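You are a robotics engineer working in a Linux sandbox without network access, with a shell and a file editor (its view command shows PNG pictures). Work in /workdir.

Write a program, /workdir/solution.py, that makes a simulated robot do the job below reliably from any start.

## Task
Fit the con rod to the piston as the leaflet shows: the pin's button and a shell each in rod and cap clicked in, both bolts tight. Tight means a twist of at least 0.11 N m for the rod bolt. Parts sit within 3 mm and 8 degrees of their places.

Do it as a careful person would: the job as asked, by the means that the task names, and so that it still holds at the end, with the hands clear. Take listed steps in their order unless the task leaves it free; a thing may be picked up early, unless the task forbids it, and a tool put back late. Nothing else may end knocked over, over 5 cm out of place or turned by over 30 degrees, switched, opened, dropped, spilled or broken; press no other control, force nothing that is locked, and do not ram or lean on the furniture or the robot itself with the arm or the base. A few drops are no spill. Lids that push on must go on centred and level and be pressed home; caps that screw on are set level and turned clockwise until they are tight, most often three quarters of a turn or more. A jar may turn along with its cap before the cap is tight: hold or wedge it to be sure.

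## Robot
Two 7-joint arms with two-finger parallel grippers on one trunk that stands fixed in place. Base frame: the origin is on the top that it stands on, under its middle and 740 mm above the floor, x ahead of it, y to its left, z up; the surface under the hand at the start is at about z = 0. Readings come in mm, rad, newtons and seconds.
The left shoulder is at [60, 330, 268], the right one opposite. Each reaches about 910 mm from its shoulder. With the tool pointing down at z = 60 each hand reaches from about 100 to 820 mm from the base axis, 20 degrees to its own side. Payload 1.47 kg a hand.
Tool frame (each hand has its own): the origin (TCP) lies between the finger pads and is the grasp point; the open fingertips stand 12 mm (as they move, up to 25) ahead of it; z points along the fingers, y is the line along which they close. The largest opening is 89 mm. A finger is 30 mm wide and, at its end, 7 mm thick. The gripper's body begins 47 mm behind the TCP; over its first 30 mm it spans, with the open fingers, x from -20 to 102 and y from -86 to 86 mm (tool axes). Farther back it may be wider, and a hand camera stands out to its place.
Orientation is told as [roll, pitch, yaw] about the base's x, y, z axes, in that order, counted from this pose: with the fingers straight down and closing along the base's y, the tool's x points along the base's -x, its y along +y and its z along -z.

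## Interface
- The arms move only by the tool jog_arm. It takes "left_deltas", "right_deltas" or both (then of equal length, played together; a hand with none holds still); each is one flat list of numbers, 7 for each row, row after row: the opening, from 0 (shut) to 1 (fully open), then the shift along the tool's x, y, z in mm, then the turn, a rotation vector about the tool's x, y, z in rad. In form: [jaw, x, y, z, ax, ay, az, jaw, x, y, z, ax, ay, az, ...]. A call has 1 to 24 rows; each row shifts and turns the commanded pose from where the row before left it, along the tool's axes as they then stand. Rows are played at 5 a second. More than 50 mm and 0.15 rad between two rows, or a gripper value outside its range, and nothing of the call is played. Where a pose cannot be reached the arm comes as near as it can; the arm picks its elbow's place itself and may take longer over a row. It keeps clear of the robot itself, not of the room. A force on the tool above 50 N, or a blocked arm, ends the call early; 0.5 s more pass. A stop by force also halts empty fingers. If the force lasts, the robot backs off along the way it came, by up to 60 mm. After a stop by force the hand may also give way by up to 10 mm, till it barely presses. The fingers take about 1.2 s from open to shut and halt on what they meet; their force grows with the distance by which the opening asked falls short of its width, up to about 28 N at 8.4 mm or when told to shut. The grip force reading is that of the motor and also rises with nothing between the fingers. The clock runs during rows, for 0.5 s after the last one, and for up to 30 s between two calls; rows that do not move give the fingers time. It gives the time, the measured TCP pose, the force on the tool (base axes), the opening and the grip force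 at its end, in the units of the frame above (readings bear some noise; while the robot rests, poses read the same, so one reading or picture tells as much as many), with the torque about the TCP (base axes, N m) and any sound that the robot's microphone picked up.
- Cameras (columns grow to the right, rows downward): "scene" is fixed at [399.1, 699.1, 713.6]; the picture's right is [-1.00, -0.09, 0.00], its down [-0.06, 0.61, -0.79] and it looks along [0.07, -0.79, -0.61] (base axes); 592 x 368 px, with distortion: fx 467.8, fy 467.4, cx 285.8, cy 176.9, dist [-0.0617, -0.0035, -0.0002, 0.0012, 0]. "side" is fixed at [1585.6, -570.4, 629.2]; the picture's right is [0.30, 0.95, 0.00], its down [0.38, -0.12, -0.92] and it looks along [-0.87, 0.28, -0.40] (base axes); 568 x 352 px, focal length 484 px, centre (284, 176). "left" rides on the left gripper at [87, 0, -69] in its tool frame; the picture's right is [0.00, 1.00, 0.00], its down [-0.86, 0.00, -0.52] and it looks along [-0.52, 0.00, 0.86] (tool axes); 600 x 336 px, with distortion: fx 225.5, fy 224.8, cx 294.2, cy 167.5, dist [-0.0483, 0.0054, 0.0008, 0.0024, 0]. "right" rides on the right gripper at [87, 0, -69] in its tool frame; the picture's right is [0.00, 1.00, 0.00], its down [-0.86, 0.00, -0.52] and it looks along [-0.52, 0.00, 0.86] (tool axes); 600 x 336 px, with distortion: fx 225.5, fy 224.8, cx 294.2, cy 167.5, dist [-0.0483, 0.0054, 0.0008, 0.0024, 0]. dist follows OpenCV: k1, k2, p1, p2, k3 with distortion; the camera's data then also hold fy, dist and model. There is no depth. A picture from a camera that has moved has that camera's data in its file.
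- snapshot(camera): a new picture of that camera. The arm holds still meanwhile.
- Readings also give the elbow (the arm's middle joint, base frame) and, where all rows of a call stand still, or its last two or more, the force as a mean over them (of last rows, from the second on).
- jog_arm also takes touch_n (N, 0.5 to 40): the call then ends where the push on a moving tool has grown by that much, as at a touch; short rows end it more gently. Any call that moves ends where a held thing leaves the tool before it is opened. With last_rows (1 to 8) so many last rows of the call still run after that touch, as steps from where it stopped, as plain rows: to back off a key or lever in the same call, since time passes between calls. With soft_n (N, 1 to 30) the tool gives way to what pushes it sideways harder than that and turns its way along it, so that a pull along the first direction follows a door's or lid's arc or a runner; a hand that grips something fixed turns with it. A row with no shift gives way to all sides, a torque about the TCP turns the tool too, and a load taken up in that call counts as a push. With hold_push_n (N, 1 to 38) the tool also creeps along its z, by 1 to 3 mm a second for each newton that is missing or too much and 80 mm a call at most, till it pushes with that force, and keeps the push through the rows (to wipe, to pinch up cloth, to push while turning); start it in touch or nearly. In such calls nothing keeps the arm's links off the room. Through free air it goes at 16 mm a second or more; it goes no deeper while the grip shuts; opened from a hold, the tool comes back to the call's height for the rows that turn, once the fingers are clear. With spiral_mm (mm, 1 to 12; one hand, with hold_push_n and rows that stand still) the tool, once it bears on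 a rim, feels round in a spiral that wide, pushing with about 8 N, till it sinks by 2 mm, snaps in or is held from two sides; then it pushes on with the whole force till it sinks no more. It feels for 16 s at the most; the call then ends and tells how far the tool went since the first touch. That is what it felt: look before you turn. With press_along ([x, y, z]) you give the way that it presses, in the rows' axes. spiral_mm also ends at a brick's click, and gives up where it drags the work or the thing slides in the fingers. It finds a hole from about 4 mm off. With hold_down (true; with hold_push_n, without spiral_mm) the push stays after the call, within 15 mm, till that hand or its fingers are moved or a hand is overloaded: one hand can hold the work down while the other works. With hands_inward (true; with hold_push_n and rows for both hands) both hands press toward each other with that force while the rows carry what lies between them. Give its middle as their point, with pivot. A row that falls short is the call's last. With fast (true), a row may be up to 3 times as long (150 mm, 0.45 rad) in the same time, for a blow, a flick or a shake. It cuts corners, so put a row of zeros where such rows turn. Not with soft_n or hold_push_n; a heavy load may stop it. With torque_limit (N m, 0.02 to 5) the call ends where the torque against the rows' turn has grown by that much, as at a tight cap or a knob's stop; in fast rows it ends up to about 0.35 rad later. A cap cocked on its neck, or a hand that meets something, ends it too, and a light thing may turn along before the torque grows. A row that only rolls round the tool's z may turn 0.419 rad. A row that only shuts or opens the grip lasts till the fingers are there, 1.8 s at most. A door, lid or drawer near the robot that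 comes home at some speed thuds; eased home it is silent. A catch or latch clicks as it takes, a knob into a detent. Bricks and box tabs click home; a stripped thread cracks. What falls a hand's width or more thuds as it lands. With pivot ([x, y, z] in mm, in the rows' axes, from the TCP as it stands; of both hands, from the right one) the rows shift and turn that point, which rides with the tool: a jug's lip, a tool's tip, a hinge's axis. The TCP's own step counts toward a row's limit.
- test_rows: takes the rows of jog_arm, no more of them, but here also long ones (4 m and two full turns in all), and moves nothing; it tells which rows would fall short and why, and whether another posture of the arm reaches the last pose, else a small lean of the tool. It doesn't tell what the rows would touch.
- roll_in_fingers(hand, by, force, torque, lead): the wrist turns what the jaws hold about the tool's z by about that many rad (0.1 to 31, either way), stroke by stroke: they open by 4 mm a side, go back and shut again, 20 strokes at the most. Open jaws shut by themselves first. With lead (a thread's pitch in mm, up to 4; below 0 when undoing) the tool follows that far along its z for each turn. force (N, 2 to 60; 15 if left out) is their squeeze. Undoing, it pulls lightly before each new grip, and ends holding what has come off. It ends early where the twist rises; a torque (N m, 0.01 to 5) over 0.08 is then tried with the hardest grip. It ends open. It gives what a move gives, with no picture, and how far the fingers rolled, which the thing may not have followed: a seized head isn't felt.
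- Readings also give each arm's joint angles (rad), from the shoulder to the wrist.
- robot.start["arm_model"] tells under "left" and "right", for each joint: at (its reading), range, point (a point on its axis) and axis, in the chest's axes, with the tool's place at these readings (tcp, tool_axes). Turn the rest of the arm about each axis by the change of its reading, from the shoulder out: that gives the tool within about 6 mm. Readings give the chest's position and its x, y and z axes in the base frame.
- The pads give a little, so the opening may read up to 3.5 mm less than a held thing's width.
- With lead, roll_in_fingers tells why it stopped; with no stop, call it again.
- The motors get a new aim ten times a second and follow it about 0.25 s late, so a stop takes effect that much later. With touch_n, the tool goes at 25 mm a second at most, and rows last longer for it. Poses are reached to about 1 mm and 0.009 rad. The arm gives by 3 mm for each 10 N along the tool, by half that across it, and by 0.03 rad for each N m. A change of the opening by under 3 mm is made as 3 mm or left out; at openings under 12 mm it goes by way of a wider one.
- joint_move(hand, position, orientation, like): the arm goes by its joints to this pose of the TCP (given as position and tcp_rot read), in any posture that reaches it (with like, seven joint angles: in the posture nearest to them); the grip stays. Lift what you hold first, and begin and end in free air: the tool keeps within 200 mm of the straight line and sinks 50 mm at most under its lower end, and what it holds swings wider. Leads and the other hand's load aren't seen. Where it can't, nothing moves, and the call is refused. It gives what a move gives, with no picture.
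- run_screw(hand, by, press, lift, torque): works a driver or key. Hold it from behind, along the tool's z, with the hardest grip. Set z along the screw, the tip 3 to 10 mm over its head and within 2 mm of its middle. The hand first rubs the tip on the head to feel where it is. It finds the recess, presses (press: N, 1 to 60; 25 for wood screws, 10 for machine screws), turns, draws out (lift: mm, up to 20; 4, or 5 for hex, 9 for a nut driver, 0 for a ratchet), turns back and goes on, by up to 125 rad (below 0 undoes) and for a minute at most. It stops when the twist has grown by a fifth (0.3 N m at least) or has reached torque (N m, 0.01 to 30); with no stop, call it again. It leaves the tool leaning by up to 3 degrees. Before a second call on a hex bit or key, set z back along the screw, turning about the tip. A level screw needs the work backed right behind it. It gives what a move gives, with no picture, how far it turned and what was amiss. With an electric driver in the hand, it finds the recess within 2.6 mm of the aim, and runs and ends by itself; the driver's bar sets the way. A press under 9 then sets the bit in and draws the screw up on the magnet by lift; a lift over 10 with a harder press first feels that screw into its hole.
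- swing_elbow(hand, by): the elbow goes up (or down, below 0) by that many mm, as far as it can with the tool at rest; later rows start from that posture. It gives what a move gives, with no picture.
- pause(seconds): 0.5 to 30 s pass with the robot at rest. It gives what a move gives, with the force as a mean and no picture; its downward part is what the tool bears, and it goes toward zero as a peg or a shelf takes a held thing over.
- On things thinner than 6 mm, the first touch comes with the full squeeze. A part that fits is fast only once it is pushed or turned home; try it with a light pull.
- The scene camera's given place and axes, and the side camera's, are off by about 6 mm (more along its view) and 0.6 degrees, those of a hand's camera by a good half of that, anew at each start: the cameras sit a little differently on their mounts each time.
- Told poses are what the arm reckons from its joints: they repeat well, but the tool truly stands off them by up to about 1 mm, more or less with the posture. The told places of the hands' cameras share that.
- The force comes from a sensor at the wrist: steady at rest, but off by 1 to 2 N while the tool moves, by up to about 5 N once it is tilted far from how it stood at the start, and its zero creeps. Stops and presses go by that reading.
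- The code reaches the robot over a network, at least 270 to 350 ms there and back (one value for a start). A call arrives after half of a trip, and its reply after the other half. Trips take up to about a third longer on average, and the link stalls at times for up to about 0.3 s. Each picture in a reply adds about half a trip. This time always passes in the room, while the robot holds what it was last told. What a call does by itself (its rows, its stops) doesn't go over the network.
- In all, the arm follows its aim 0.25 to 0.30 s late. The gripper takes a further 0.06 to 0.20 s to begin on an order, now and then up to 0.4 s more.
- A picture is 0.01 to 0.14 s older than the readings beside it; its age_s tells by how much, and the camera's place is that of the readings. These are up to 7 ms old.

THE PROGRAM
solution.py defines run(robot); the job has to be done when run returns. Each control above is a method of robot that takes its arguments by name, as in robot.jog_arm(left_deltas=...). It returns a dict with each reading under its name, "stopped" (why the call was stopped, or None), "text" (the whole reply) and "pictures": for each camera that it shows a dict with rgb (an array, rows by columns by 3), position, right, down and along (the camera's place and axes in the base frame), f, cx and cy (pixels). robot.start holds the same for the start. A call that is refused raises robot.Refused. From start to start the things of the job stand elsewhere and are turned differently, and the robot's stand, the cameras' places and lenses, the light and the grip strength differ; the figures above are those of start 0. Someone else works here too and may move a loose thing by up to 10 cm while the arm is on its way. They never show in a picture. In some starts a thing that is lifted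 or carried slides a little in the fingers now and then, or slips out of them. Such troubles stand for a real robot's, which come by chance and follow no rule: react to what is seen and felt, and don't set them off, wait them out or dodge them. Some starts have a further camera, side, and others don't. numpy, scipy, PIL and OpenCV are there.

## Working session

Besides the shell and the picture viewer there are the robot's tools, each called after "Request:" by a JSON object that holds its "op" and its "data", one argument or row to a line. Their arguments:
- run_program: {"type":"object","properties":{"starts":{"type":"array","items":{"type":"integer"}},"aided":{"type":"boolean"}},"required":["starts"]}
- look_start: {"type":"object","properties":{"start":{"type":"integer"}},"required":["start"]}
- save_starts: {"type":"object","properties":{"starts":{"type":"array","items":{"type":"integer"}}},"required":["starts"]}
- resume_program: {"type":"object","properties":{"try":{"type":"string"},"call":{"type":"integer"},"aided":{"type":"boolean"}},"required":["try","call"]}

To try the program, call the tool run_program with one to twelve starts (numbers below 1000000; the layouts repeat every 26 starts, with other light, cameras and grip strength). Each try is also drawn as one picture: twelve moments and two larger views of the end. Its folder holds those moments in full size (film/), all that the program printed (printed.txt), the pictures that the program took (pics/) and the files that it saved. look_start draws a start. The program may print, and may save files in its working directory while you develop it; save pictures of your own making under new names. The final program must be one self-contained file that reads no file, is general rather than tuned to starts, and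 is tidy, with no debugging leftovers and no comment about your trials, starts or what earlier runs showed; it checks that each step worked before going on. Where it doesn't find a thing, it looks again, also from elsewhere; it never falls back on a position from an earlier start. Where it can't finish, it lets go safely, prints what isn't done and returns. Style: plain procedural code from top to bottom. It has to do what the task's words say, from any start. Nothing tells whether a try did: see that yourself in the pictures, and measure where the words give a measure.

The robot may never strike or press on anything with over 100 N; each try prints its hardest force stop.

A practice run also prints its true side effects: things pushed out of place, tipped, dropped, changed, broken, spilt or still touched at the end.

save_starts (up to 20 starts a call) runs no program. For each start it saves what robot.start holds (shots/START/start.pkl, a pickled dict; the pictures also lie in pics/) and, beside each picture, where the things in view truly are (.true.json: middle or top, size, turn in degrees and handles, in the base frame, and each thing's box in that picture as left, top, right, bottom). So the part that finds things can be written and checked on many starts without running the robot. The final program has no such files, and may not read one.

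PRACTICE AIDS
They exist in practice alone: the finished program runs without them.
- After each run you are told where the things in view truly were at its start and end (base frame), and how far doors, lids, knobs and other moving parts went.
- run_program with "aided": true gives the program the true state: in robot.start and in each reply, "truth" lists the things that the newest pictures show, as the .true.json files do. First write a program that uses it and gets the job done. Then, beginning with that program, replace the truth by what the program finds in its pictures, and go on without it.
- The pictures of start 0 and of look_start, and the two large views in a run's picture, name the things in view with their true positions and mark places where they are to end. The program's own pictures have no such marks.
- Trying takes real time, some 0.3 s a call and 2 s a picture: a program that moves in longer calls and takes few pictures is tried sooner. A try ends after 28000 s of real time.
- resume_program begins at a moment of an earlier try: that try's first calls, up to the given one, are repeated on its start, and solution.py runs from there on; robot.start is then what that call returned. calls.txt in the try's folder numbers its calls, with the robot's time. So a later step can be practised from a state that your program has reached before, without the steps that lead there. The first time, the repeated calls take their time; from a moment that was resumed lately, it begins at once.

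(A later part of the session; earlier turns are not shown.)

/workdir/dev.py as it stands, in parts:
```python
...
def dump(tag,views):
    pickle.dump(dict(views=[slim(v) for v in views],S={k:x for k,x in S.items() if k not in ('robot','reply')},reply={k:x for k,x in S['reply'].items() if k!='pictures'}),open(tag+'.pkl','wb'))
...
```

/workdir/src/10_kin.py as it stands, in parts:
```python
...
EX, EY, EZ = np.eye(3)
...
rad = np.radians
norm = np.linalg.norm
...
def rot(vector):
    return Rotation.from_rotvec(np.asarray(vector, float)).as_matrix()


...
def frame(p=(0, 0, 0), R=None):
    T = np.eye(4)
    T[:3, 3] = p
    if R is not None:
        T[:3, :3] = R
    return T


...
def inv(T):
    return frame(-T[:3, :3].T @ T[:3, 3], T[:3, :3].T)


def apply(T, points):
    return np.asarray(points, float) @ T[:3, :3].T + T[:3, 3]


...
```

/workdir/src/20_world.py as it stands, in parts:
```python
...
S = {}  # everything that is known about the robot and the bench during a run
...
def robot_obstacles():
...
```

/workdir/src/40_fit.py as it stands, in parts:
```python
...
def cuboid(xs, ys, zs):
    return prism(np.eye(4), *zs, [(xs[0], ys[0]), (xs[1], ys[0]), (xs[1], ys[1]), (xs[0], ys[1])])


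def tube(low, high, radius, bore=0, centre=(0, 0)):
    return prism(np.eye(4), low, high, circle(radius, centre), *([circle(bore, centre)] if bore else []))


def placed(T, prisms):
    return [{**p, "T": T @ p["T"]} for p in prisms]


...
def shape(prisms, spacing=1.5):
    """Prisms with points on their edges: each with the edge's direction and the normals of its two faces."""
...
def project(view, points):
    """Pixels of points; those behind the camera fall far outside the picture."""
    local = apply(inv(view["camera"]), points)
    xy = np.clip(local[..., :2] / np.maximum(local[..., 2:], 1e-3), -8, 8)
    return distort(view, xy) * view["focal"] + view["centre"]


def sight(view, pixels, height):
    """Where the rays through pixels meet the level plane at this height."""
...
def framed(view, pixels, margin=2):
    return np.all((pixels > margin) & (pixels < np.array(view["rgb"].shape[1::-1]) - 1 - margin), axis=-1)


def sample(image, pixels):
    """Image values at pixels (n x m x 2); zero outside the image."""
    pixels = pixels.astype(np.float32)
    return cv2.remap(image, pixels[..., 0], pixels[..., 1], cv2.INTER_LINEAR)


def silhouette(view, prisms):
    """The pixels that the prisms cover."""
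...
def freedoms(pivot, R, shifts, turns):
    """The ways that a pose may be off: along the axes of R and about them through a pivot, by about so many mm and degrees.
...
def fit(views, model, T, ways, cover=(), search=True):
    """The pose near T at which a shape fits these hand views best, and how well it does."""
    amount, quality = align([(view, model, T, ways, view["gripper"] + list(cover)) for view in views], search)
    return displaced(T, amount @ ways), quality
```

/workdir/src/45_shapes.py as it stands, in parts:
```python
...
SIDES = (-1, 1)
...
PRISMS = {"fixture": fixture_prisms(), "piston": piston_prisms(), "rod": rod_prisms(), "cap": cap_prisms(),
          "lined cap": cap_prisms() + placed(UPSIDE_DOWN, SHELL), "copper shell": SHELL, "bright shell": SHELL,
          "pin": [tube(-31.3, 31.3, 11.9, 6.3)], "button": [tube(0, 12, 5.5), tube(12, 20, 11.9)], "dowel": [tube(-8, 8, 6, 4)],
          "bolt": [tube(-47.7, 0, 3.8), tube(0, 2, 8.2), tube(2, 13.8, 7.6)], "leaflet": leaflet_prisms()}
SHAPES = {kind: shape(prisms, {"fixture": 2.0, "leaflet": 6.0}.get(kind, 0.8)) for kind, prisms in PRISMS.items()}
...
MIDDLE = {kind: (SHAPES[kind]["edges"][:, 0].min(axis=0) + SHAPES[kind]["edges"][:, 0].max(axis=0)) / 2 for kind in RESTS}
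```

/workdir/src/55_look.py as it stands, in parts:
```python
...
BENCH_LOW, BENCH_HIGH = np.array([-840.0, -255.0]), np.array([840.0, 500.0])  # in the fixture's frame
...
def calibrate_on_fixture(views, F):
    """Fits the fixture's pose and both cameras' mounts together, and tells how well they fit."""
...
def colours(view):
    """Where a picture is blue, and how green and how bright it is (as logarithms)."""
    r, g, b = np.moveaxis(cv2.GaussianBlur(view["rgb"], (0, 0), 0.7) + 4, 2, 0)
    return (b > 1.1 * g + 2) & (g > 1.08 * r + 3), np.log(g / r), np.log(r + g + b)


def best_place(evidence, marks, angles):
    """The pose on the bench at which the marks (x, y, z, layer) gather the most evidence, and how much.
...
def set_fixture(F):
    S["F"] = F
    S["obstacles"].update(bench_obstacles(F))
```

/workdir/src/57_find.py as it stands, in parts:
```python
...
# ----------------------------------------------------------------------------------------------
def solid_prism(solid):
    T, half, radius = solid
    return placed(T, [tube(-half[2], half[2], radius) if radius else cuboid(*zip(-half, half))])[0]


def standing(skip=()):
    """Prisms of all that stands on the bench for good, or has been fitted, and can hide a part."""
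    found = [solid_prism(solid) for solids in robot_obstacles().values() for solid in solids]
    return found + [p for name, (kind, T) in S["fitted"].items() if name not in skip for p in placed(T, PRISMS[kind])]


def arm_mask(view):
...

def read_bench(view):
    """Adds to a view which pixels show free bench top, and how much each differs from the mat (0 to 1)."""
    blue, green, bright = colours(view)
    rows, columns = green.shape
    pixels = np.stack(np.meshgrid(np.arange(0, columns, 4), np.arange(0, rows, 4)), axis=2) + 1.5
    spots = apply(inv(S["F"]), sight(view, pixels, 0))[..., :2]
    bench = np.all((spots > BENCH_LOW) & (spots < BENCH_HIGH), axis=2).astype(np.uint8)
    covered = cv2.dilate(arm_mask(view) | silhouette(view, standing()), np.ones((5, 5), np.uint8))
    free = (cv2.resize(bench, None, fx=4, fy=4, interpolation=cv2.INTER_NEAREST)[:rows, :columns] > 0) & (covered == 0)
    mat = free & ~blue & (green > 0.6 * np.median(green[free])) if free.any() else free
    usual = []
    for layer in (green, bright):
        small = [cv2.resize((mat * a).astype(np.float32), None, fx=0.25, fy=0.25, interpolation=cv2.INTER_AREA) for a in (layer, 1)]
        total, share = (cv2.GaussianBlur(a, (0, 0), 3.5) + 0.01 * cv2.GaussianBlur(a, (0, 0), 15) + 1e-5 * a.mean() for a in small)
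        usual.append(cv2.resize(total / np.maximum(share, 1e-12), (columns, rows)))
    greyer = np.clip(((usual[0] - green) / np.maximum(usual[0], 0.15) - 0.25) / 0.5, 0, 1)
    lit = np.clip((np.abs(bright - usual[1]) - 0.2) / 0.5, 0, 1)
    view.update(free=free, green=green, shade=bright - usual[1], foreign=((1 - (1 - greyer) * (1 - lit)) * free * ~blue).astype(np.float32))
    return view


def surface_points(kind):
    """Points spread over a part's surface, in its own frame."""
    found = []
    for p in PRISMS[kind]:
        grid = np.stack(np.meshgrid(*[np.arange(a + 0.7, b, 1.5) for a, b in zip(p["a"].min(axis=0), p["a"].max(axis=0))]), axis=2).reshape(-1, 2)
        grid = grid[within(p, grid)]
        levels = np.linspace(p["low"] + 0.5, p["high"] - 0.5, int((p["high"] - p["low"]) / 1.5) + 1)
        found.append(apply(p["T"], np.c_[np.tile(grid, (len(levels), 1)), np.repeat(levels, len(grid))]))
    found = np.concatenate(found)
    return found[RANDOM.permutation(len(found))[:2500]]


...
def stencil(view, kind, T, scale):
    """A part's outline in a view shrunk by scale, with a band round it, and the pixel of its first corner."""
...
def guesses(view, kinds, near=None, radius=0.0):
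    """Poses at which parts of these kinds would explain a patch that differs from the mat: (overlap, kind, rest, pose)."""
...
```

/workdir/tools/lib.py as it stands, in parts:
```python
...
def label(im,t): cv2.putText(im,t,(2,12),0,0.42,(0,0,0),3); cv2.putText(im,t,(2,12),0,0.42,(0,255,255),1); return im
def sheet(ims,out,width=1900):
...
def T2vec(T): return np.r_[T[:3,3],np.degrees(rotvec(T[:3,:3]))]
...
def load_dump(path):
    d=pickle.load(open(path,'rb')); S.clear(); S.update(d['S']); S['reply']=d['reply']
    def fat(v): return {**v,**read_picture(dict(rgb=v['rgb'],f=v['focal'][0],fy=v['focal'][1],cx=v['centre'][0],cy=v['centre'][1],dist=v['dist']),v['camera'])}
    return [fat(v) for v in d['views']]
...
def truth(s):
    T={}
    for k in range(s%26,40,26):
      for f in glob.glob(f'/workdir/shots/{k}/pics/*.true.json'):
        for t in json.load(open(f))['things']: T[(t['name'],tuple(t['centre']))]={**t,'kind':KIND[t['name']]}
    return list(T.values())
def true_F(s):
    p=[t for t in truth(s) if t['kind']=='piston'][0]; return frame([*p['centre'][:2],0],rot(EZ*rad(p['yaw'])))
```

View /workdir/start0/pics/000_scene.png

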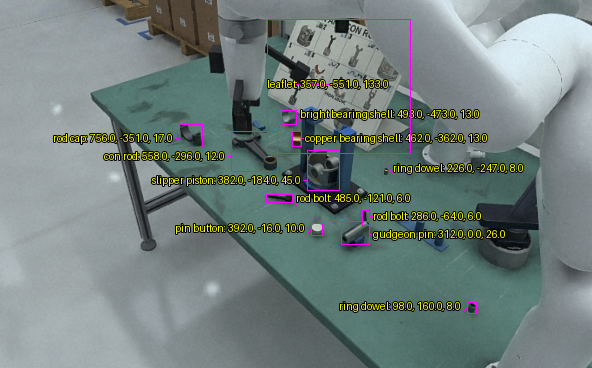

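```bash
cd /workdir; cat tools/t8.py; cat > tools/t10.py <<'E'
exec(open('/workdir/tools/lib.py').read())
for s in range(26):
    F=true_F(s); print('---',s,F[:2,3].round(0),end=' ')
    seen=set()
    for t in truth(s):
        c=apply(inv(F),t['centre']); k=(t['kind'],tuple((c/5).round()))
        if k in seen or t['kind'] in('piston','pin','carton'): continue
        seen.add(k)
        print(t['kind'][:3],c.round(0).astype(int)[:2].tolist(),end=' ')
    print()
E
python3 tools/t10.py
```

```text
exec(open('/workdir/tools/lib.py').read())
ims=[]
for s in (13,23):
    views=[v for v in load_dump(f'runs/017_start{s}/survey.pkl') if 'hand' in v]
    F=rough_fixture(views)[0]
    for k in range(2):
        F,q=fit([(v,SHAPES['fixture'],v['gripper']+placed(F,PRISMS['piston'])) for v in views],F,freedoms(np.eye(3),(5,5,0),(0,0,1.5)))
    print(T2vec(inv(true_F(s))@F),q); set_fixture(F); S['fitted']={'fixture':('fixture',F),'piston':('piston',F)}
    for t in truth(s):
        if t['kind']=='leaflet': L=frame([*t['centre'][:2],0],rot(EZ*rad(t['yaw']))); S['fitted']['leaflet']=('leaflet',L)
    for v in views[4:8]:
        read_bench(v); im=draw(v,[(SHAPES[k],T,v['gripper']) for k,T in S['fitted'].values()],scale=1,crop=[0,0,600,336])
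        f=np.dstack([v['foreign']*255]*3).astype(np.uint8); f[~v['free']]=(90,40,40); ims+=[im,f]
sheet(ims,'v/a.png',width=1300)
--- 0 [ 382. -184.] rod [-204, -45] cap [-383, -146] dow [66, 155] dow [444, -42] but [112, -126] cop [-182, 69] bri [-283, 126] bol [153, -17] bol [-28, -117] lea [-242, 277] 
--- 1 [ 453. -255.] rod [-197, -50] cap [-194, 132] dow [82, -177] dow [183, -11] but [-74, 109] cop [-477, 135] bri [-79, -187] bol [247, -184] bol [23, -107] lea [-190, 339] 
--- 2 [ 453. -255.] rod [-175, -112] cap [15, -141] dow [-30, 100] dow [130, -147] but [301, -18] cop [-338, 206] bri [-272, 6] bol [33, 126] bol [193, -199] lea [-193, 366] 
--- 3 [ 453. -255.] rod [-194, -105] cap [-339, 142] dow [139, 187] dow [435, -42] but [157, -8] cop [-129, 125] bri [-458, 120] bol [249, -102] bol [47, 107] lea [-268, 329] 
--- 4 [ 382. -184.] rod [-231, -116] cap [-176, 57] dow [271, -110] but [350, -46] cop [-373, -200] bri [-56, -159] bol [475, -47] bol [120, 98] lea [-268, 315] dow [57, 85] 
--- 5 [ 382. -184.] rod [-213, -155] cap [-71, 123] dow [117, -100] dow [290, -37] but [139, 17] cop [-165, 152] bri [-26, -161] bol [347, -97] bol [147, 109] lea [-327, 305] 
--- 6 [ 453. -255.] rod [-246, -24] cap [-284, 207] dow [206, -4] dow [53, -115] but [-44, 153] cop [-317, 111] bri [-94, -166] bol [-10, -144] bol [253, -6] lea [-175, 371] 
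--- 7 [ 453. -255.] rod [-238, -148] cap [-177, 40] dow [174, 96] dow [163, -156] but [34, 113] cop [-407, -45] bri [-64, 192] bol [383, -124] bol [373, 1] lea [-253, 380] 
--- 8 [ 382. -184.] rod [-238, -105] cap [-67, -146] dow [264, -35] dow [105, 132] but [115, -93] cop [-359, 130] bri [-263, 13] bol [52, -165] lea [-290, 325] bol [308, 192] 
--- 9 [ 453. -255.] rod [-200, -110] cap [-74, 173] dow [129, -1] dow [253, -30] but [291, 107] cop [-338, -88] bri [-139, 49] bol [157, -154] bol [61, 127] lea [-237, 380] 
--- 10 [ 382. -184.] rod [-208, -83] cap [-199, 115] dow [422, -35] dow [44, 240] but [122, -185] cop [-23, 137] bri [-288, 100] bol [302, -84] bol [6, -110] lea [-230, 370] 
--- 11 [ 210. -250.] rod [-228, -47] cap [-31, 106] dow [280, -183] dow [356, -19] but [395, 76] cop [-267, 87] bri [-355, 9] bol [156, 111] bol [147, 200] lea [-164, 322] 
--- 12 [ 453. -255.] rod [-163, -148] cap [-342, -62] dow [117, -81] dow [264, -152] but [414, -10] cop [-336, 177] bri [-144, 121] bol [135, 118] bol [55, -204] lea [-201, 371] 
--- 13 [ 382. -184.] rod [-241, -161] cap [-112, 120] dow [262, 137] but [110, -11] cop [-390, -178] bri [21, -120] bol [191, 127] bol [326, -180] lea [-259, 342] dow [52, 157] 
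--- 14 [ 453. -255.] rod [-204, -67] cap [-327, -95] dow [100, -194] dow [273, 168] but [305, -66] cop [-418, 103] bri [-76, -168] bol [308, -136] bol [62, 167] lea [-173, 327] 
--- 15 [160.   0.] rod [-151, -90] cap [110, 105] dow [128, -45] dow [161, 0] but [272, -7] cop [-68, 114] bri [-372, 125] bol [24, 144] bol [113, -118] lea [-341, 296] 
--- 16 [ 382. -184.] rod [-233, -146] cap [-162, 49] dow [22, -209] dow [186, -176] but [122, -63] cop [-382, -37] bri [-96, -79] bol [148, 217] bol [-1, 117] lea [-228, 361] 
--- 17 [ 453. -255.] rod [-288, -52] cap [-155, 32] dow [231, 124] dow [430, -86] but [365, -127] cop [-375, 82] bri [-194, 146] bol [98, -141] bol [367, 93] lea [-245, 332] 
--- 18 [ 453. -255.] rod [-179, -155] cap [-269, -5] dow [28, 145] dow [174, -1] but [-127, -18] cop [-358, 45] bri [-422, 64] bol [107, 24] bol [350, -53] lea [-274, 294] 
--- 19 [210. -50.] rod [-234, -24] cap [-47, 142] dow [351, -60] dow [168, 86] but [-117, 170] cop [-60, -107] bri [-176, 93] bol [125, 217] bol [239, 122] lea [-261, 321] 
--- 20 [ 453. -255.] rod [-216, -151] cap [-76, -144] dow [88, -103] dow [19, -151] but [-152, 30] cop [-390, -42] bri [-223, 122] bol [414, -2] bol [83, 122] lea [-304, 298] 
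--- 21 [210. 250.] rod [-244, -170] cap [-120, 114] dow [34, 132] but [136, 258] cop [-208, 32] bri [-514, -95] bol [16, -194] bol [128, 57] 
--- 22 [ 311. -113.] rod [-199, -166] cap [-222, 10] dow [141, -98] dow [190, -203] but [383, 117] cop [-369, -187] bri [-136, -33] bol [38, -223] bol [313, -17] lea [-344, 290] 
--- 23 [210. 350.] rod [-195, 20] cap [-336, -104] dow [255, -134] dow [98, -87] but [-108, -119] cop [-284, 108] bri [128, 106] bol [301, 25] bol [136, -41] 
--- 24 [ 382. -255.] rod [-252, -73] cap [-152, 108] dow [111, 64] dow [-81, -100] but [-37, 137] cop [-537, -34] bri [-122, -207] bol [332, 170] bol [255, -163] lea [-312, 325] 
--- 25 [ 453. -255.] rod [-218, -148] cap [54, 138] dow [-52, -153] dow [4, -91] but [142, -25] cop [-415, -11] bri [-382, 100] bol [115, 19] bol [376, 10] lea [-255, 297] 
```

```bash
cd /workdir; cat > tools/prep.py <<'E'
exec(open('/workdir/tools/lib.py').read())
for d in sys.argv[1:]:
    s=int(d.split('start')[1]); views=load_dump(d+'/survey.pkl')
    hv=[v for v in views if 'hand' in v]
    F,q=calibrate_on_fixture(hv,S['F']); set_fixture(F); S['fitted']={'fixture':('fixture',F),'piston':('piston',F)}
    print(s,T2vec(inv(true_F(s))@F),q,len(views))
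    def slim(v): return {**{k:x for k,x in v.items() if k not in ('light','slants','rgb')},'rgb':v['rgb'].astype(np.uint8)}
    pickle.dump(dict(views=[slim(v) for v in views],S={k:x for k,x in S.items() if k not in ('robot','reply')},reply=S['reply']),open(f'/workdir/cal/{s}.pkl','wb'))
E
mkdir -p cal; python3 tools/prep.py runs/017_start{1,11,13,15,18,19,21,22,23,25}
cat > tools/t11.py <<'E'
exec(open('/workdir/tools/lib.py').read())
ims=[]
for s in (1,11,15,21,23):
    views=load_dump(f'cal/{s}.pkl')
    for v in [v for v in views if 'hand' in v][6:]: ims.append(label(cv2.resize(v['rgb'][:,:,::-1].astype(np.uint8),None,fx=.52,fy=.52,interpolation=cv2.INTER_AREA),str(s)))
sheet(ims,'v/a.png',width=1900)
E
python3 tools/t11.py
```

```text
1 [ 0.22 -0.33  0.    0.    0.    0.1 ] 0.5690849136181475 12
11 [ 0.16 -0.3   0.    0.    0.    0.07] 0.5388633925129404 11
13 [-0.02  0.45  0.    0.    0.    0.11] 0.556037440328414 12
15 [ 0.13 -0.2   0.    0.    0.   -0.01] 0.5481466308619793 10
18 [0.62 0.5  0.   0.   0.   0.03] 0.5734205603728985 12
19 [-0.05 -0.39  0.    0.    0.    0.  ] 0.6018118762363575 12
21 [ 0.47 -0.37  0.    0.    0.   -0.01] 0.5180963797554426 11
22 [-0.41  0.19  0.    0.    0.    0.07] 0.5825362630674035 12
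23 [ 0.05 -0.14  0.    0.    0.   -0.02] 0.51943023685522 11
25 [ 0.41 -0.07  0.    0.    0.   -0.03] 0.49973896986784716 12
```

View /workdir/v/a.png

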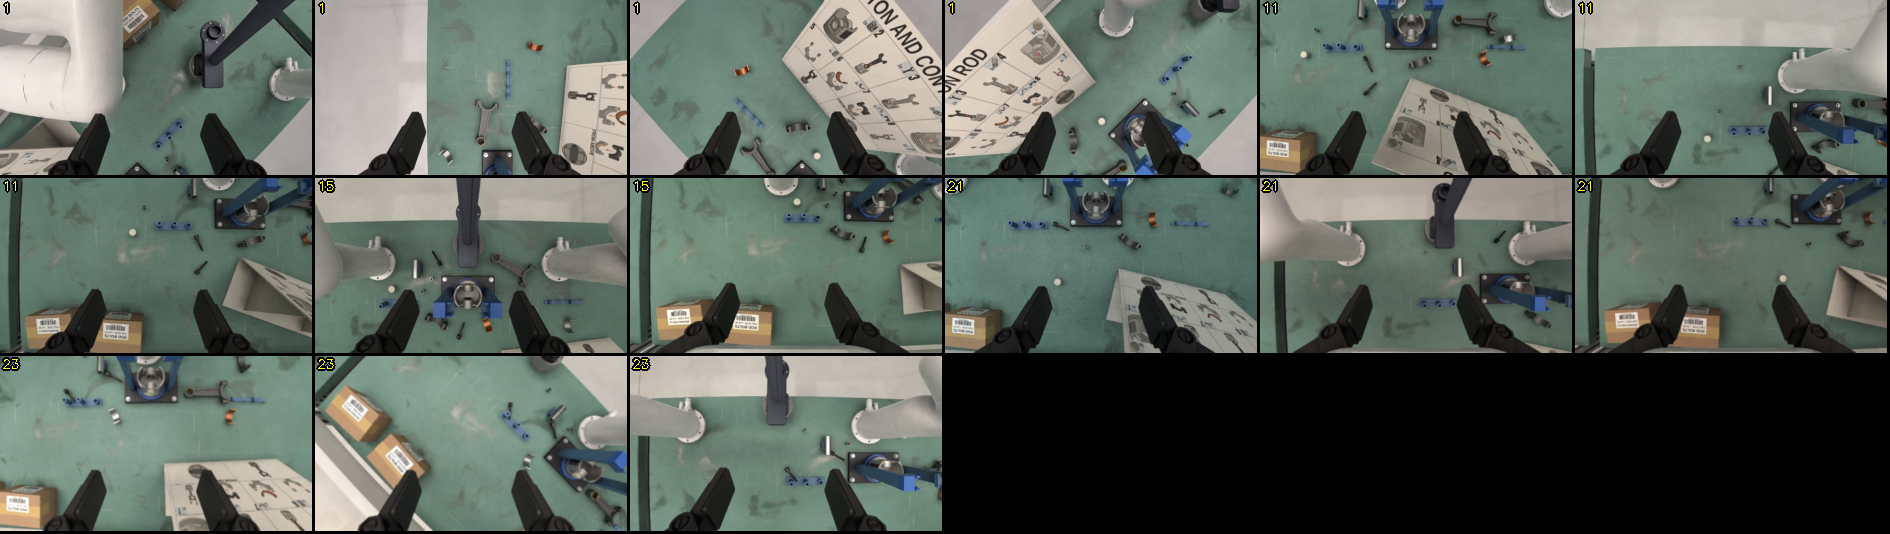

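```bash
cd /workdir; python3 - <<'E'
import re
p='src/57_find.py'; s=open(p).read()
s=s.replace('''def solid_prism(solid):
    T, half, radius = solid
    return placed(T, [tube(-half[2], half[2], radius) if radius else cuboid(*zip(-half, half))])[0]
''','''def solid_prisms(solid):
    """An obstacle as prisms, in slices so that it still shows where it reaches behind a camera."""
    T, half, radius = solid
    levels = np.linspace(-half[2], half[2], int(half[2] / 25) + 2)
    return placed(T, [tube(*zs, radius) if radius else cuboid(*zip(-half[:2], half[:2]), zs) for zs in zip(levels, levels[1:])])
''')
s=s.replace("found = [solid_prism(solid) for solids in robot_obstacles().values() for solid in solids]","found = [p for solids in robot_obstacles().values() for solid in solids for p in solid_prisms(solid)]")
s=s.replace('''def read_bench(view):
    """Adds to a view which pixels show free bench top, and how much each differs from the mat (0 to 1)."""
    blue, green, bright = colours(view)
    rows, columns = green.shape
    pixels = np.stack(np.meshgrid(np.arange(0, columns, 4), np.arange(0, rows, 4)), axis=2) + 1.5
    spots = apply(inv(S["F"]), sight(view, pixels, 0))[..., :2]
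    bench = np.all((spots > BENCH_LOW) & (spots < BENCH_HIGH), axis=2).astype(np.uint8)
    covered = cv2.dilate(arm_mask(view) | silhouette(view, standing()), np.ones((5, 5), np.uint8))
    free = (cv2.resize(bench, None, fx=4, fy=4, interpolation=cv2.INTER_NEAREST)[:rows, :columns] > 0) & (covered == 0)
''','''def read_bench(view):
    """Adds to a view which pixels show free bench top, and how much each differs from the mat (0 to 1)."""
    blue, green, bright = colours(view)
    rows, columns = green.shape
    pixels = np.stack(np.meshgrid(np.arange(0, columns, 4), np.arange(0, rows, 4)), axis=2) + 1.5
    spots = apply(inv(S["F"]), sight(view, pixels, 0))[..., :2]
    bench = np.all((spots > BENCH_LOW) & (spots < BENCH_HIGH), axis=2).astype(np.uint8)
    covered = cv2.dilate(arm_mask(view) | silhouette(view, standing()), np.ones((5, 5), np.uint8))
    free = (cv2.resize(bench, None, fx=4, fy=4, interpolation=cv2.INTER_NEAREST)[:rows, :columns] > 0) & (covered == 0)
''')
s=s.replace('''def surface_points(kind):''','''def find_leaflet(views):
    """The leaflet's pose, from a pale board that has the green mat before it and beside it, and how well that fits."""
    evidence = []
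    for view in map(read_bench, views):
        usual = np.percentile(view["green"][view["free"]], 75) if view["free"].any() else 1.0
        mat = np.clip(view["green"] / usual * 4 - 1.5, 0, 1).astype(np.float32)
        evidence.append((view, [(1 - mat) * view["free"] - 2 * mat, (2 * mat - 1) * view["free"]]))
    marks = [(x, -95 + 0.72 * z, z, 0) for x in (-200, -100, 0, 100, 200) for z in (10, 80, 160, 250)]
    marks += [(x, -108, 0, 1) for x in np.arange(-200, 201, 40)] + [(s * 222, y, 0, 1) for s in SIDES for y in (-100, -80)]
    ahead = np.arctan2(S["F"][1, 0], S["F"][0, 0])
    T, score = best_place(evidence, marks, ahead + rad(np.arange(-50, 51, 2)))
    return fit(views, SHAPES["leaflet"], T, freedoms(T[:3, 3], np.eye(3), (5, 5, 0), (0, 0, 1.2)))[0], score


def surface_points(kind):''')
open(p,'w').write(s)
p='src/55_look.py'; s=open(p).read()
s=s.replace("-255.0","-245.0"); open(p,'w').write(s)
E
cat > tools/t12.py <<'E'
exec(open('/workdir/tools/lib.py').read())
for s in (1,11,13,15,18,19,21,22,23,25):
    views=[v for v in load_dump(f'cal/{s}.pkl') if 'hand' in v]; t0=time.time()
    L,sc=find_leaflet(views)
    tr=[t for t in truth(s) if t['kind']=='leaflet']
    print(s,T2vec(inv(S['F'])@L),round(sc,2),T2vec(inv(frame([*tr[0]['centre'][:2],0],rot(EZ*rad(tr[0]['yaw']))))@L) if tr else '',round(time.time()-t0,1))
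E
python3 tools/t12.py
```

```text
1 [-190.55  340.02    0.      0.      0.     -5.4 ] 3.99 [-1.43 -0.22  0.    0.    0.    0.7 ] 0.9
11 [-167.32  323.88    0.      0.      0.    -20.35] 4.53 [-3.79  0.1   0.    0.    0.   -0.28] 0.7
13 [-259.05  342.27    0.      0.      0.    -20.59] 4.58 [-0.88 -0.37  0.    0.    0.    0.53] 0.8
15 [-341.4   296.87    0.      0.      0.      5.16] 4.53 [-0.12  0.77  0.    0.    0.    0.15] 0.6
18 [-274.71  294.36    0.      0.      0.      4.35] 3.96 [0.14 0.53 0.   0.   0.   0.38] 0.7
19 [-262.88  322.09    0.      0.      0.      4.87] 4.78 [-1.89  0.85  0.    0.    0.   -0.12] 0.8
21 [-264.79  352.77    0.      0.      0.    -13.48] 4.18  0.7
22 [-344.93  290.45    0.      0.      0.     -6.23] 5.31 [-2.04  0.12  0.    0.    0.   -0.17] 0.8
23 [-259.29  364.62    0.      0.      0.      1.89] 2.98  0.7
25 [-257.11  298.45    0.      0.      0.     11.99] 4.48 [-1.64  1.9   0.    0.    0.   -0.04] 0.8
```

```bash
cd /workdir; cat >> src/57_find.py <<'E'


def looks(views, kind, T):
    """How well a part at this pose covers what differs from the mat, how much of it is seen, how red and how bright it is."""
    sums = np.zeros(5)
    for view in views:
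        middle = apply(T, MIDDLE[kind])
        if not framed(view, project(view, middle), 0):
            continue
        inside, band, corner = stencil(view, kind, T, 1.0) if norm(middle - view["camera"][:3, 3]) > 300 else outline(view, kind, T)
        area = np.stack(np.meshgrid(*[np.arange(n) for n in inside.shape[::-1]]), axis=2) + corner
        foreign, free, green, shade = (sample(view[name].astype(np.float32), area) for name in ("foreign", "free", "green", "shade"))
        hit = foreign * inside
        sums += [hit.sum(), (free * inside).sum(), (foreign * band).sum(), (hit * green).sum(), (hit * shade).sum()]
    hit, shown, spill, green, shade = sums
    return hit / (shown + spill + 5), shown, -green / (hit + 1), shade / (hit + 1)


def outline(view, kind, T):
    inside = silhouette(view, placed(T, PRISMS[kind]))
    band = cv2.dilate(inside, np.ones((9, 9), np.uint8)) - inside
    return inside.astype(np.float32), band.astype(np.float32), np.zeros(2, int)
E
cat > tools/t13.py <<'E'
exec(open('/workdir/tools/lib.py').read())
KINDS=['rod','pin','button','dowel','copper shell','cap','bolt']
s=int(sys.argv[1])
views=[v for v in load_dump(f'cal/{s}.pkl') if 'hand' in v]; t0=time.time()
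L,sc=find_leaflet(views); S['fitted']['leaflet']=('leaflet',L)
G=[]
for v in map(read_bench,views): G+=guesses(v,KINDS)
print(len(G),time.time()-t0)
tr=[t for t in truth(s) if t['kind'] in KINDS+['bright shell']]
cl=[]
for g in sorted(G,key=lambda e:-e[0]):
    m=apply(g[3],MIDDLE[g[1]])
    for c in cl:
        if c['kind']==g[1] and c['rest']==g[2] and norm(c['m']-m)<12: c['n']+=1; c['sum']+=g[0]; break
    else: cl.append(dict(kind=g[1],rest=g[2],T=g[3],m=m,n=1,sum=g[0],best=g[0]))
print(len(cl))
for c in cl:
    c['looks']=looks(views,c['kind'],c['T'])
print(time.time()-t0)
for c in sorted(cl,key=lambda c:-c['looks'][0])[:70]:
    T,q=fit(views,SHAPES[c['kind']],c['T'],freedoms(c['m'],np.eye(3),(2,2,0),(0,0,5)))
    near=min(tr,key=lambda t:norm(np.array(t['centre'])[:2]-c['m'][:2])); m=apply(T,MIDDLE[c['kind']]); d=norm(near['centre'][:2]-m[:2])
    print('%-13s %d n%d %.2f'%(c['kind'],c['rest'],c['n'],c['best']),np.array(c['looks']),'q %.2f'%q,np.array(looks(views,c['kind'],T)),(near['kind'],round(d,1)) if d<40 else apply(inv(S['F']),m).round(), '***' if d<8 and near['kind'][-5:]==c['kind'][-5:] else '')
print(time.time()-t0)
E
python3 tools/t13.py 13
```

```text
850 22.119853019714355
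475
23.855491161346436
cap           0 n8 0.87 [   0.82 5790.     -0.03   -0.38] q 0.57 [   0.87 5843.     -0.03   -0.38] ('cap', np.float64(0.8)) ***
rod           0 n6 0.86 [   0.79 6059.     -0.02   -0.37] q 0.51 [   0.82 6097.     -0.02   -0.36] ('rod', np.float64(0.8)) ***
pin           1 n1 0.77 [  0.78 787.     0.16   0.4 ] q 0.09 [  0.77 767.     0.16   0.4 ] [630. 359.  12.] 
pin           0 n1 0.78 [  0.78 833.     0.16   0.41] q 0.10 [  0.78 810.     0.16   0.41] [627. 364.  26.] 
cap           2 n1 0.77 [  0.77 912.     0.17   0.41] q 0.28 [  0.72 884.     0.19   0.45] [596. 375.  17.] 
copper shell  0 n5 0.82 [   0.77 1482.     -0.03   -0.04] q 0.56 [   0.78 1475.     -0.03   -0.03] ('bright shell', np.float64(1.5)) ***
cap           0 n1 0.75 [  0.75 871.     0.17   0.41] q 0.26 [  0.71 859.     0.19   0.45] [596. 377.  17.] 
copper shell  0 n1 0.72 [  0.71 573.     0.14   0.37] q 0.11 [  0.72 568.     0.15   0.38] [633. 356.  13.] 
pin           1 n1 0.54 [   0.71 1396.      0.      0.09] q 0.19 [   0.7  1329.      0.      0.09] ('button', np.float64(20.8)) 
copper shell  0 n2 0.74 [   0.71 1059.      0.36   -0.29] q 0.65 [   0.7  1052.      0.37   -0.29] ('copper shell', np.float64(1.1)) ***
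cap           1 n2 0.54 [   0.7  1486.     -0.      0.08] q 0.21 [   0.67 1524.     -0.      0.09] ('button', np.float64(30.6)) 
pin           1 n4 0.79 [   0.7  4500.     -0.03   -0.36] q 0.37 [   0.72 4488.     -0.03   -0.36] ('cap', np.float64(11.0)) 
button        0 n6 0.81 [   0.7  1196.      0.01    0.12] q 0.30 [   0.59 1271.      0.01    0.19] ('button', np.float64(5.6)) ***
pin           0 n7 0.75 [   0.69 4804.     -0.03    0.12] q 0.52 [   0.7  4766.     -0.03    0.13] ('pin', np.float64(1.7)) ***
button        2 n5 0.82 [   0.69 1142.      0.01    0.13] q 0.30 [   0.7  1149.      0.01    0.12] ('button', np.float64(5.0)) ***
bolt          0 n5 0.78 [   0.69 1344.     -0.1    -0.7 ] q 0.57 [   0.75 1342.     -0.11   -0.7 ] ('bolt', np.float64(1.8)) ***
button        1 n5 0.81 [   0.69 1125.      0.01    0.1 ] q 0.31 [   0.71 1137.      0.      0.09] ('button', np.float64(3.8)) ***
pin           1 n1 0.71 [   0.68 2015.     -0.01   -0.46] q 0.38 [   0.67 2009.     -0.01   -0.47] [-197. -171.   12.] 
pin           1 n4 0.80 [   0.68 3946.     -0.01   -0.34] q 0.35 [   0.7  3956.     -0.01   -0.34] ('cap', np.float64(9.5)) 
bolt          0 n4 0.73 [  0.68 897.    -0.14  -0.85] q 0.70 [  0.73 891.    -0.14  -0.84] ('bolt', np.float64(1.4)) ***
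pin           1 n4 0.57 [   0.67 1805.     -0.      0.09] q 0.25 [   0.69 1721.     -0.      0.08] ('button', np.float64(17.4)) 
cap           0 n1 0.69 [  0.67 709.     0.19   0.33] q 0.22 [  0.65 693.     0.21   0.39] [384. 467.  17.] 
pin           0 n1 0.69 [  0.66 551.     0.19   0.3 ] q 0.33 [  0.63 548.     0.21   0.35] [375. 466.  26.] 
cap           1 n7 0.77 [   0.66 5496.     -0.03   -0.4 ] q 0.21 [   0.66 5524.     -0.03   -0.4 ] ('cap', np.float64(5.1)) ***
button        3 n5 0.83 [  0.66 937.     0.01   0.1 ] q 0.33 [   0.66 1006.      0.01    0.12] ('button', np.float64(3.2)) ***
pin           1 n1 0.73 [   0.66 2191.     -0.     -0.2 ] q 0.33 [   0.67 2197.     -0.01   -0.23] ('rod', np.float64(5.1)) 
pin           1 n2 0.77 [   0.65 1463.      0.31   -0.28] q 0.34 [   0.65 1472.      0.31   -0.28] ('copper shell', np.float64(1.1)) 
cap           0 n4 0.70 [   0.65 2801.     -0.01   -0.39] q 0.25 [   0.67 2819.     -0.01   -0.39] ('rod', np.float64(35.3)) 
cap           1 n1 0.65 [  0.65 858.     0.14   0.48] q 0.16 [  0.65 809.     0.14   0.52] [617. 368.  12.] 
pin           1 n1 0.68 [  0.65 516.     0.19   0.3 ] q 0.36 [  0.62 515.     0.22   0.36] [368. 467.  12.] 
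pin           1 n1 0.69 [   0.65 2167.     -0.     -0.22] q 0.31 [   0.65 2158.     -0.     -0.21] ('rod', np.float64(8.5)) 
cap           2 n7 0.83 [   0.65 5886.     -0.03   -0.41] q 0.27 [   0.65 5872.     -0.03   -0.41] ('cap', np.float64(0.3)) ***
pin           1 n5 0.78 [   0.65 1965.     -0.03   -0.03] q 0.29 [   0.66 1930.     -0.03   -0.03] ('bright shell', np.float64(5.2)) 
copper shell  0 n2 0.62 [   0.65 1378.      0.      0.08] q 0.20 [   0.64 1350.      0.      0.08] ('button', np.float64(11.6)) 
cap           1 n2 0.72 [   0.64 2460.     -0.04   -0.4 ] q 0.44 [   0.64 2487.     -0.04   -0.4 ] [-303. -146.   12.] 
cap           2 n5 0.72 [   0.64 2850.     -0.01   -0.35] q 0.28 [   0.66 2865.     -0.01   -0.36] ('rod', np.float64(31.7)) 
button        0 n1 0.64 [  0.64 231.     0.12   0.34] q 0.13 [  0.63 230.     0.11   0.41] [646. 347.  10.] 
dowel         1 n4 0.74 [  0.64 346.    -0.13  -0.96] q 0.41 [  0.62 340.    -0.14  -0.97] ('bolt', np.float64(23.2)) 
copper shell  0 n3 0.62 [  0.64 875.    -0.     0.03] q 0.21 [  0.59 798.    -0.    -0.01] ('button', np.float64(24.4)) 
cap           0 n2 0.72 [   0.64 2978.     -0.     -0.22] q 0.25 [   0.64 2946.     -0.01   -0.23] ('rod', np.float64(5.8)) 
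button        2 n1 0.83 [  0.64 786.    -0.04  -0.37] q 0.39 [  0.64 775.    -0.04  -0.35] [-303. -116.   10.] 
pin           1 n3 0.69 [   0.64 2042.     -0.03   -0.34] q 0.29 [   0.59 2025.     -0.04   -0.36] [-285. -129.   12.] 
rod           0 n1 0.61 [   0.64 1717.      0.16    0.45] q 0.07 [   0.66 1716.      0.16    0.45] [612. 375.  12.] 
cap           1 n3 0.69 [   0.63 2703.     -0.02   -0.43] q 0.23 [   0.63 2711.     -0.02   -0.42] ('rod', np.float64(34.1)) 
dowel         1 n5 0.67 [  0.63 475.    -0.09  -0.77] q 0.34 [  0.59 469.    -0.09  -0.75] ('bolt', np.float64(22.1)) 
copper shell  0 n1 0.65 [  0.63 373.     0.19   0.27] q 0.31 [  0.6  367.     0.2    0.29] [362. 468.  13.] 
cap           2 n1 0.74 [   0.63 2987.     -0.01   -0.21] q 0.22 [   0.63 2983.     -0.01   -0.22] ('rod', np.float64(6.9)) 
copper shell  2 n3 0.63 [   0.62 1177.     -0.      0.04] q 0.22 [   0.59 1608.     -0.      0.16] ('button', np.float64(12.3)) 
button        3 n1 0.81 [  0.62 725.    -0.04  -0.37] q 0.39 [  0.56 722.    -0.04  -0.35] [-302. -112.   12.] 
copper shell  0 n5 0.76 [   0.62 2495.     -0.01   -0.32] q 0.25 [   0.63 2530.     -0.01   -0.31] ('cap', np.float64(17.6)) 
bolt          0 n1 0.61 [  0.62 282.     0.16   0.61] q 0.10 [  0.6  257.     0.15   0.61] [601. 396.   6.] 
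copper shell  0 n3 0.72 [   0.62 3213.     -0.03   -0.35] q 0.24 [   0.64 3205.     -0.03   -0.36] ('cap', np.float64(16.8)) 
button        1 n1 0.81 [  0.61 747.    -0.04  -0.42] q 0.33 [  0.56 765.    -0.04  -0.4 ] [-300. -113.   10.] 
copper shell  2 n2 0.75 [   0.6  2573.     -0.01   -0.31] q 0.21 [   0.6  2556.     -0.01   -0.3 ] ('cap', np.float64(25.5)) 
dowel         0 n5 0.63 [  0.59 414.    -0.1   -0.78] q 0.34 [  0.58 428.    -0.1   -0.75] ('bolt', np.float64(23.3)) 
rod           0 n1 0.61 [   0.59 1566.      0.12    0.59] q 0.20 [   0.59 1587.      0.12    0.59] [440. 405.  12.] 
copper shell  2 n2 0.70 [   0.59 1055.      0.34   -0.31] q 0.44 [   0.59 1058.      0.34   -0.32] ('copper shell', np.float64(9.1)) 
bolt          0 n1 0.51 [  0.59 765.     0.01   0.07] q 0.23 [  0.59 764.     0.01   0.05] ('button', np.float64(18.4)) 
dowel         0 n4 0.65 [  0.58 321.    -0.13  -0.97] q 0.37 [  0.6  319.    -0.14  -0.98] ('bolt', np.float64(23.7)) 
button        0 n6 0.83 [  0.58 782.    -0.03  -0.35] q 0.36 [  0.63 773.    -0.03  -0.35] [-300. -112.   10.] 
copper shell  1 n1 0.64 [  0.58 833.     0.3   -0.32] q 0.40 [  0.56 831.     0.31  -0.34] ('copper shell', np.float64(4.2)) ***
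button        2 n5 0.62 [  0.58 868.    -0.11  -0.74] q 0.25 [  0.54 875.    -0.11  -0.73] ('bolt', np.float64(17.1)) 
pin           0 n1 0.73 [   0.58 2153.      0.01   -0.34] q 0.34 [   0.58 2183.      0.01   -0.34] ('rod', np.float64(38.6)) 
pin           1 n1 0.56 [   0.58 1884.     -0.03   -0.36] q 0.29 [   0.55 1867.     -0.03   -0.38] [-299. -134.   12.] 
copper shell  2 n2 0.75 [   0.58 1165.     -0.01    0.03] q 0.26 [   0.59 1128.     -0.02    0.04] ('bright shell', np.float64(10.3)) 
pin           0 n2 0.75 [   0.57 2319.      0.     -0.15] q 0.32 [   0.58 2328.      0.     -0.15] ('rod', np.float64(8.8)) 
bolt          0 n1 0.56 [  0.57 793.     0.01   0.14] q 0.21 [  0.57 762.     0.02   0.14] ('button', np.float64(18.4)) 
copper shell  0 n3 0.68 [   0.57 1353.     -0.03   -0.47] q 0.32 [   0.57 1386.     -0.04   -0.48] [-189. -170.   13.] 
copper shell  2 n4 0.72 [   0.57 3113.     -0.03    0.15] q 0.25 [   0.56 3141.     -0.03    0.15] ('pin', np.float64(11.7)) 
cap           2 n3 0.58 [   0.57 5912.     -0.04    0.11] q 0.22 [   0.58 5845.     -0.04    0.1 ] ('pin', np.float64(6.0)) 
33.30913829803467
```

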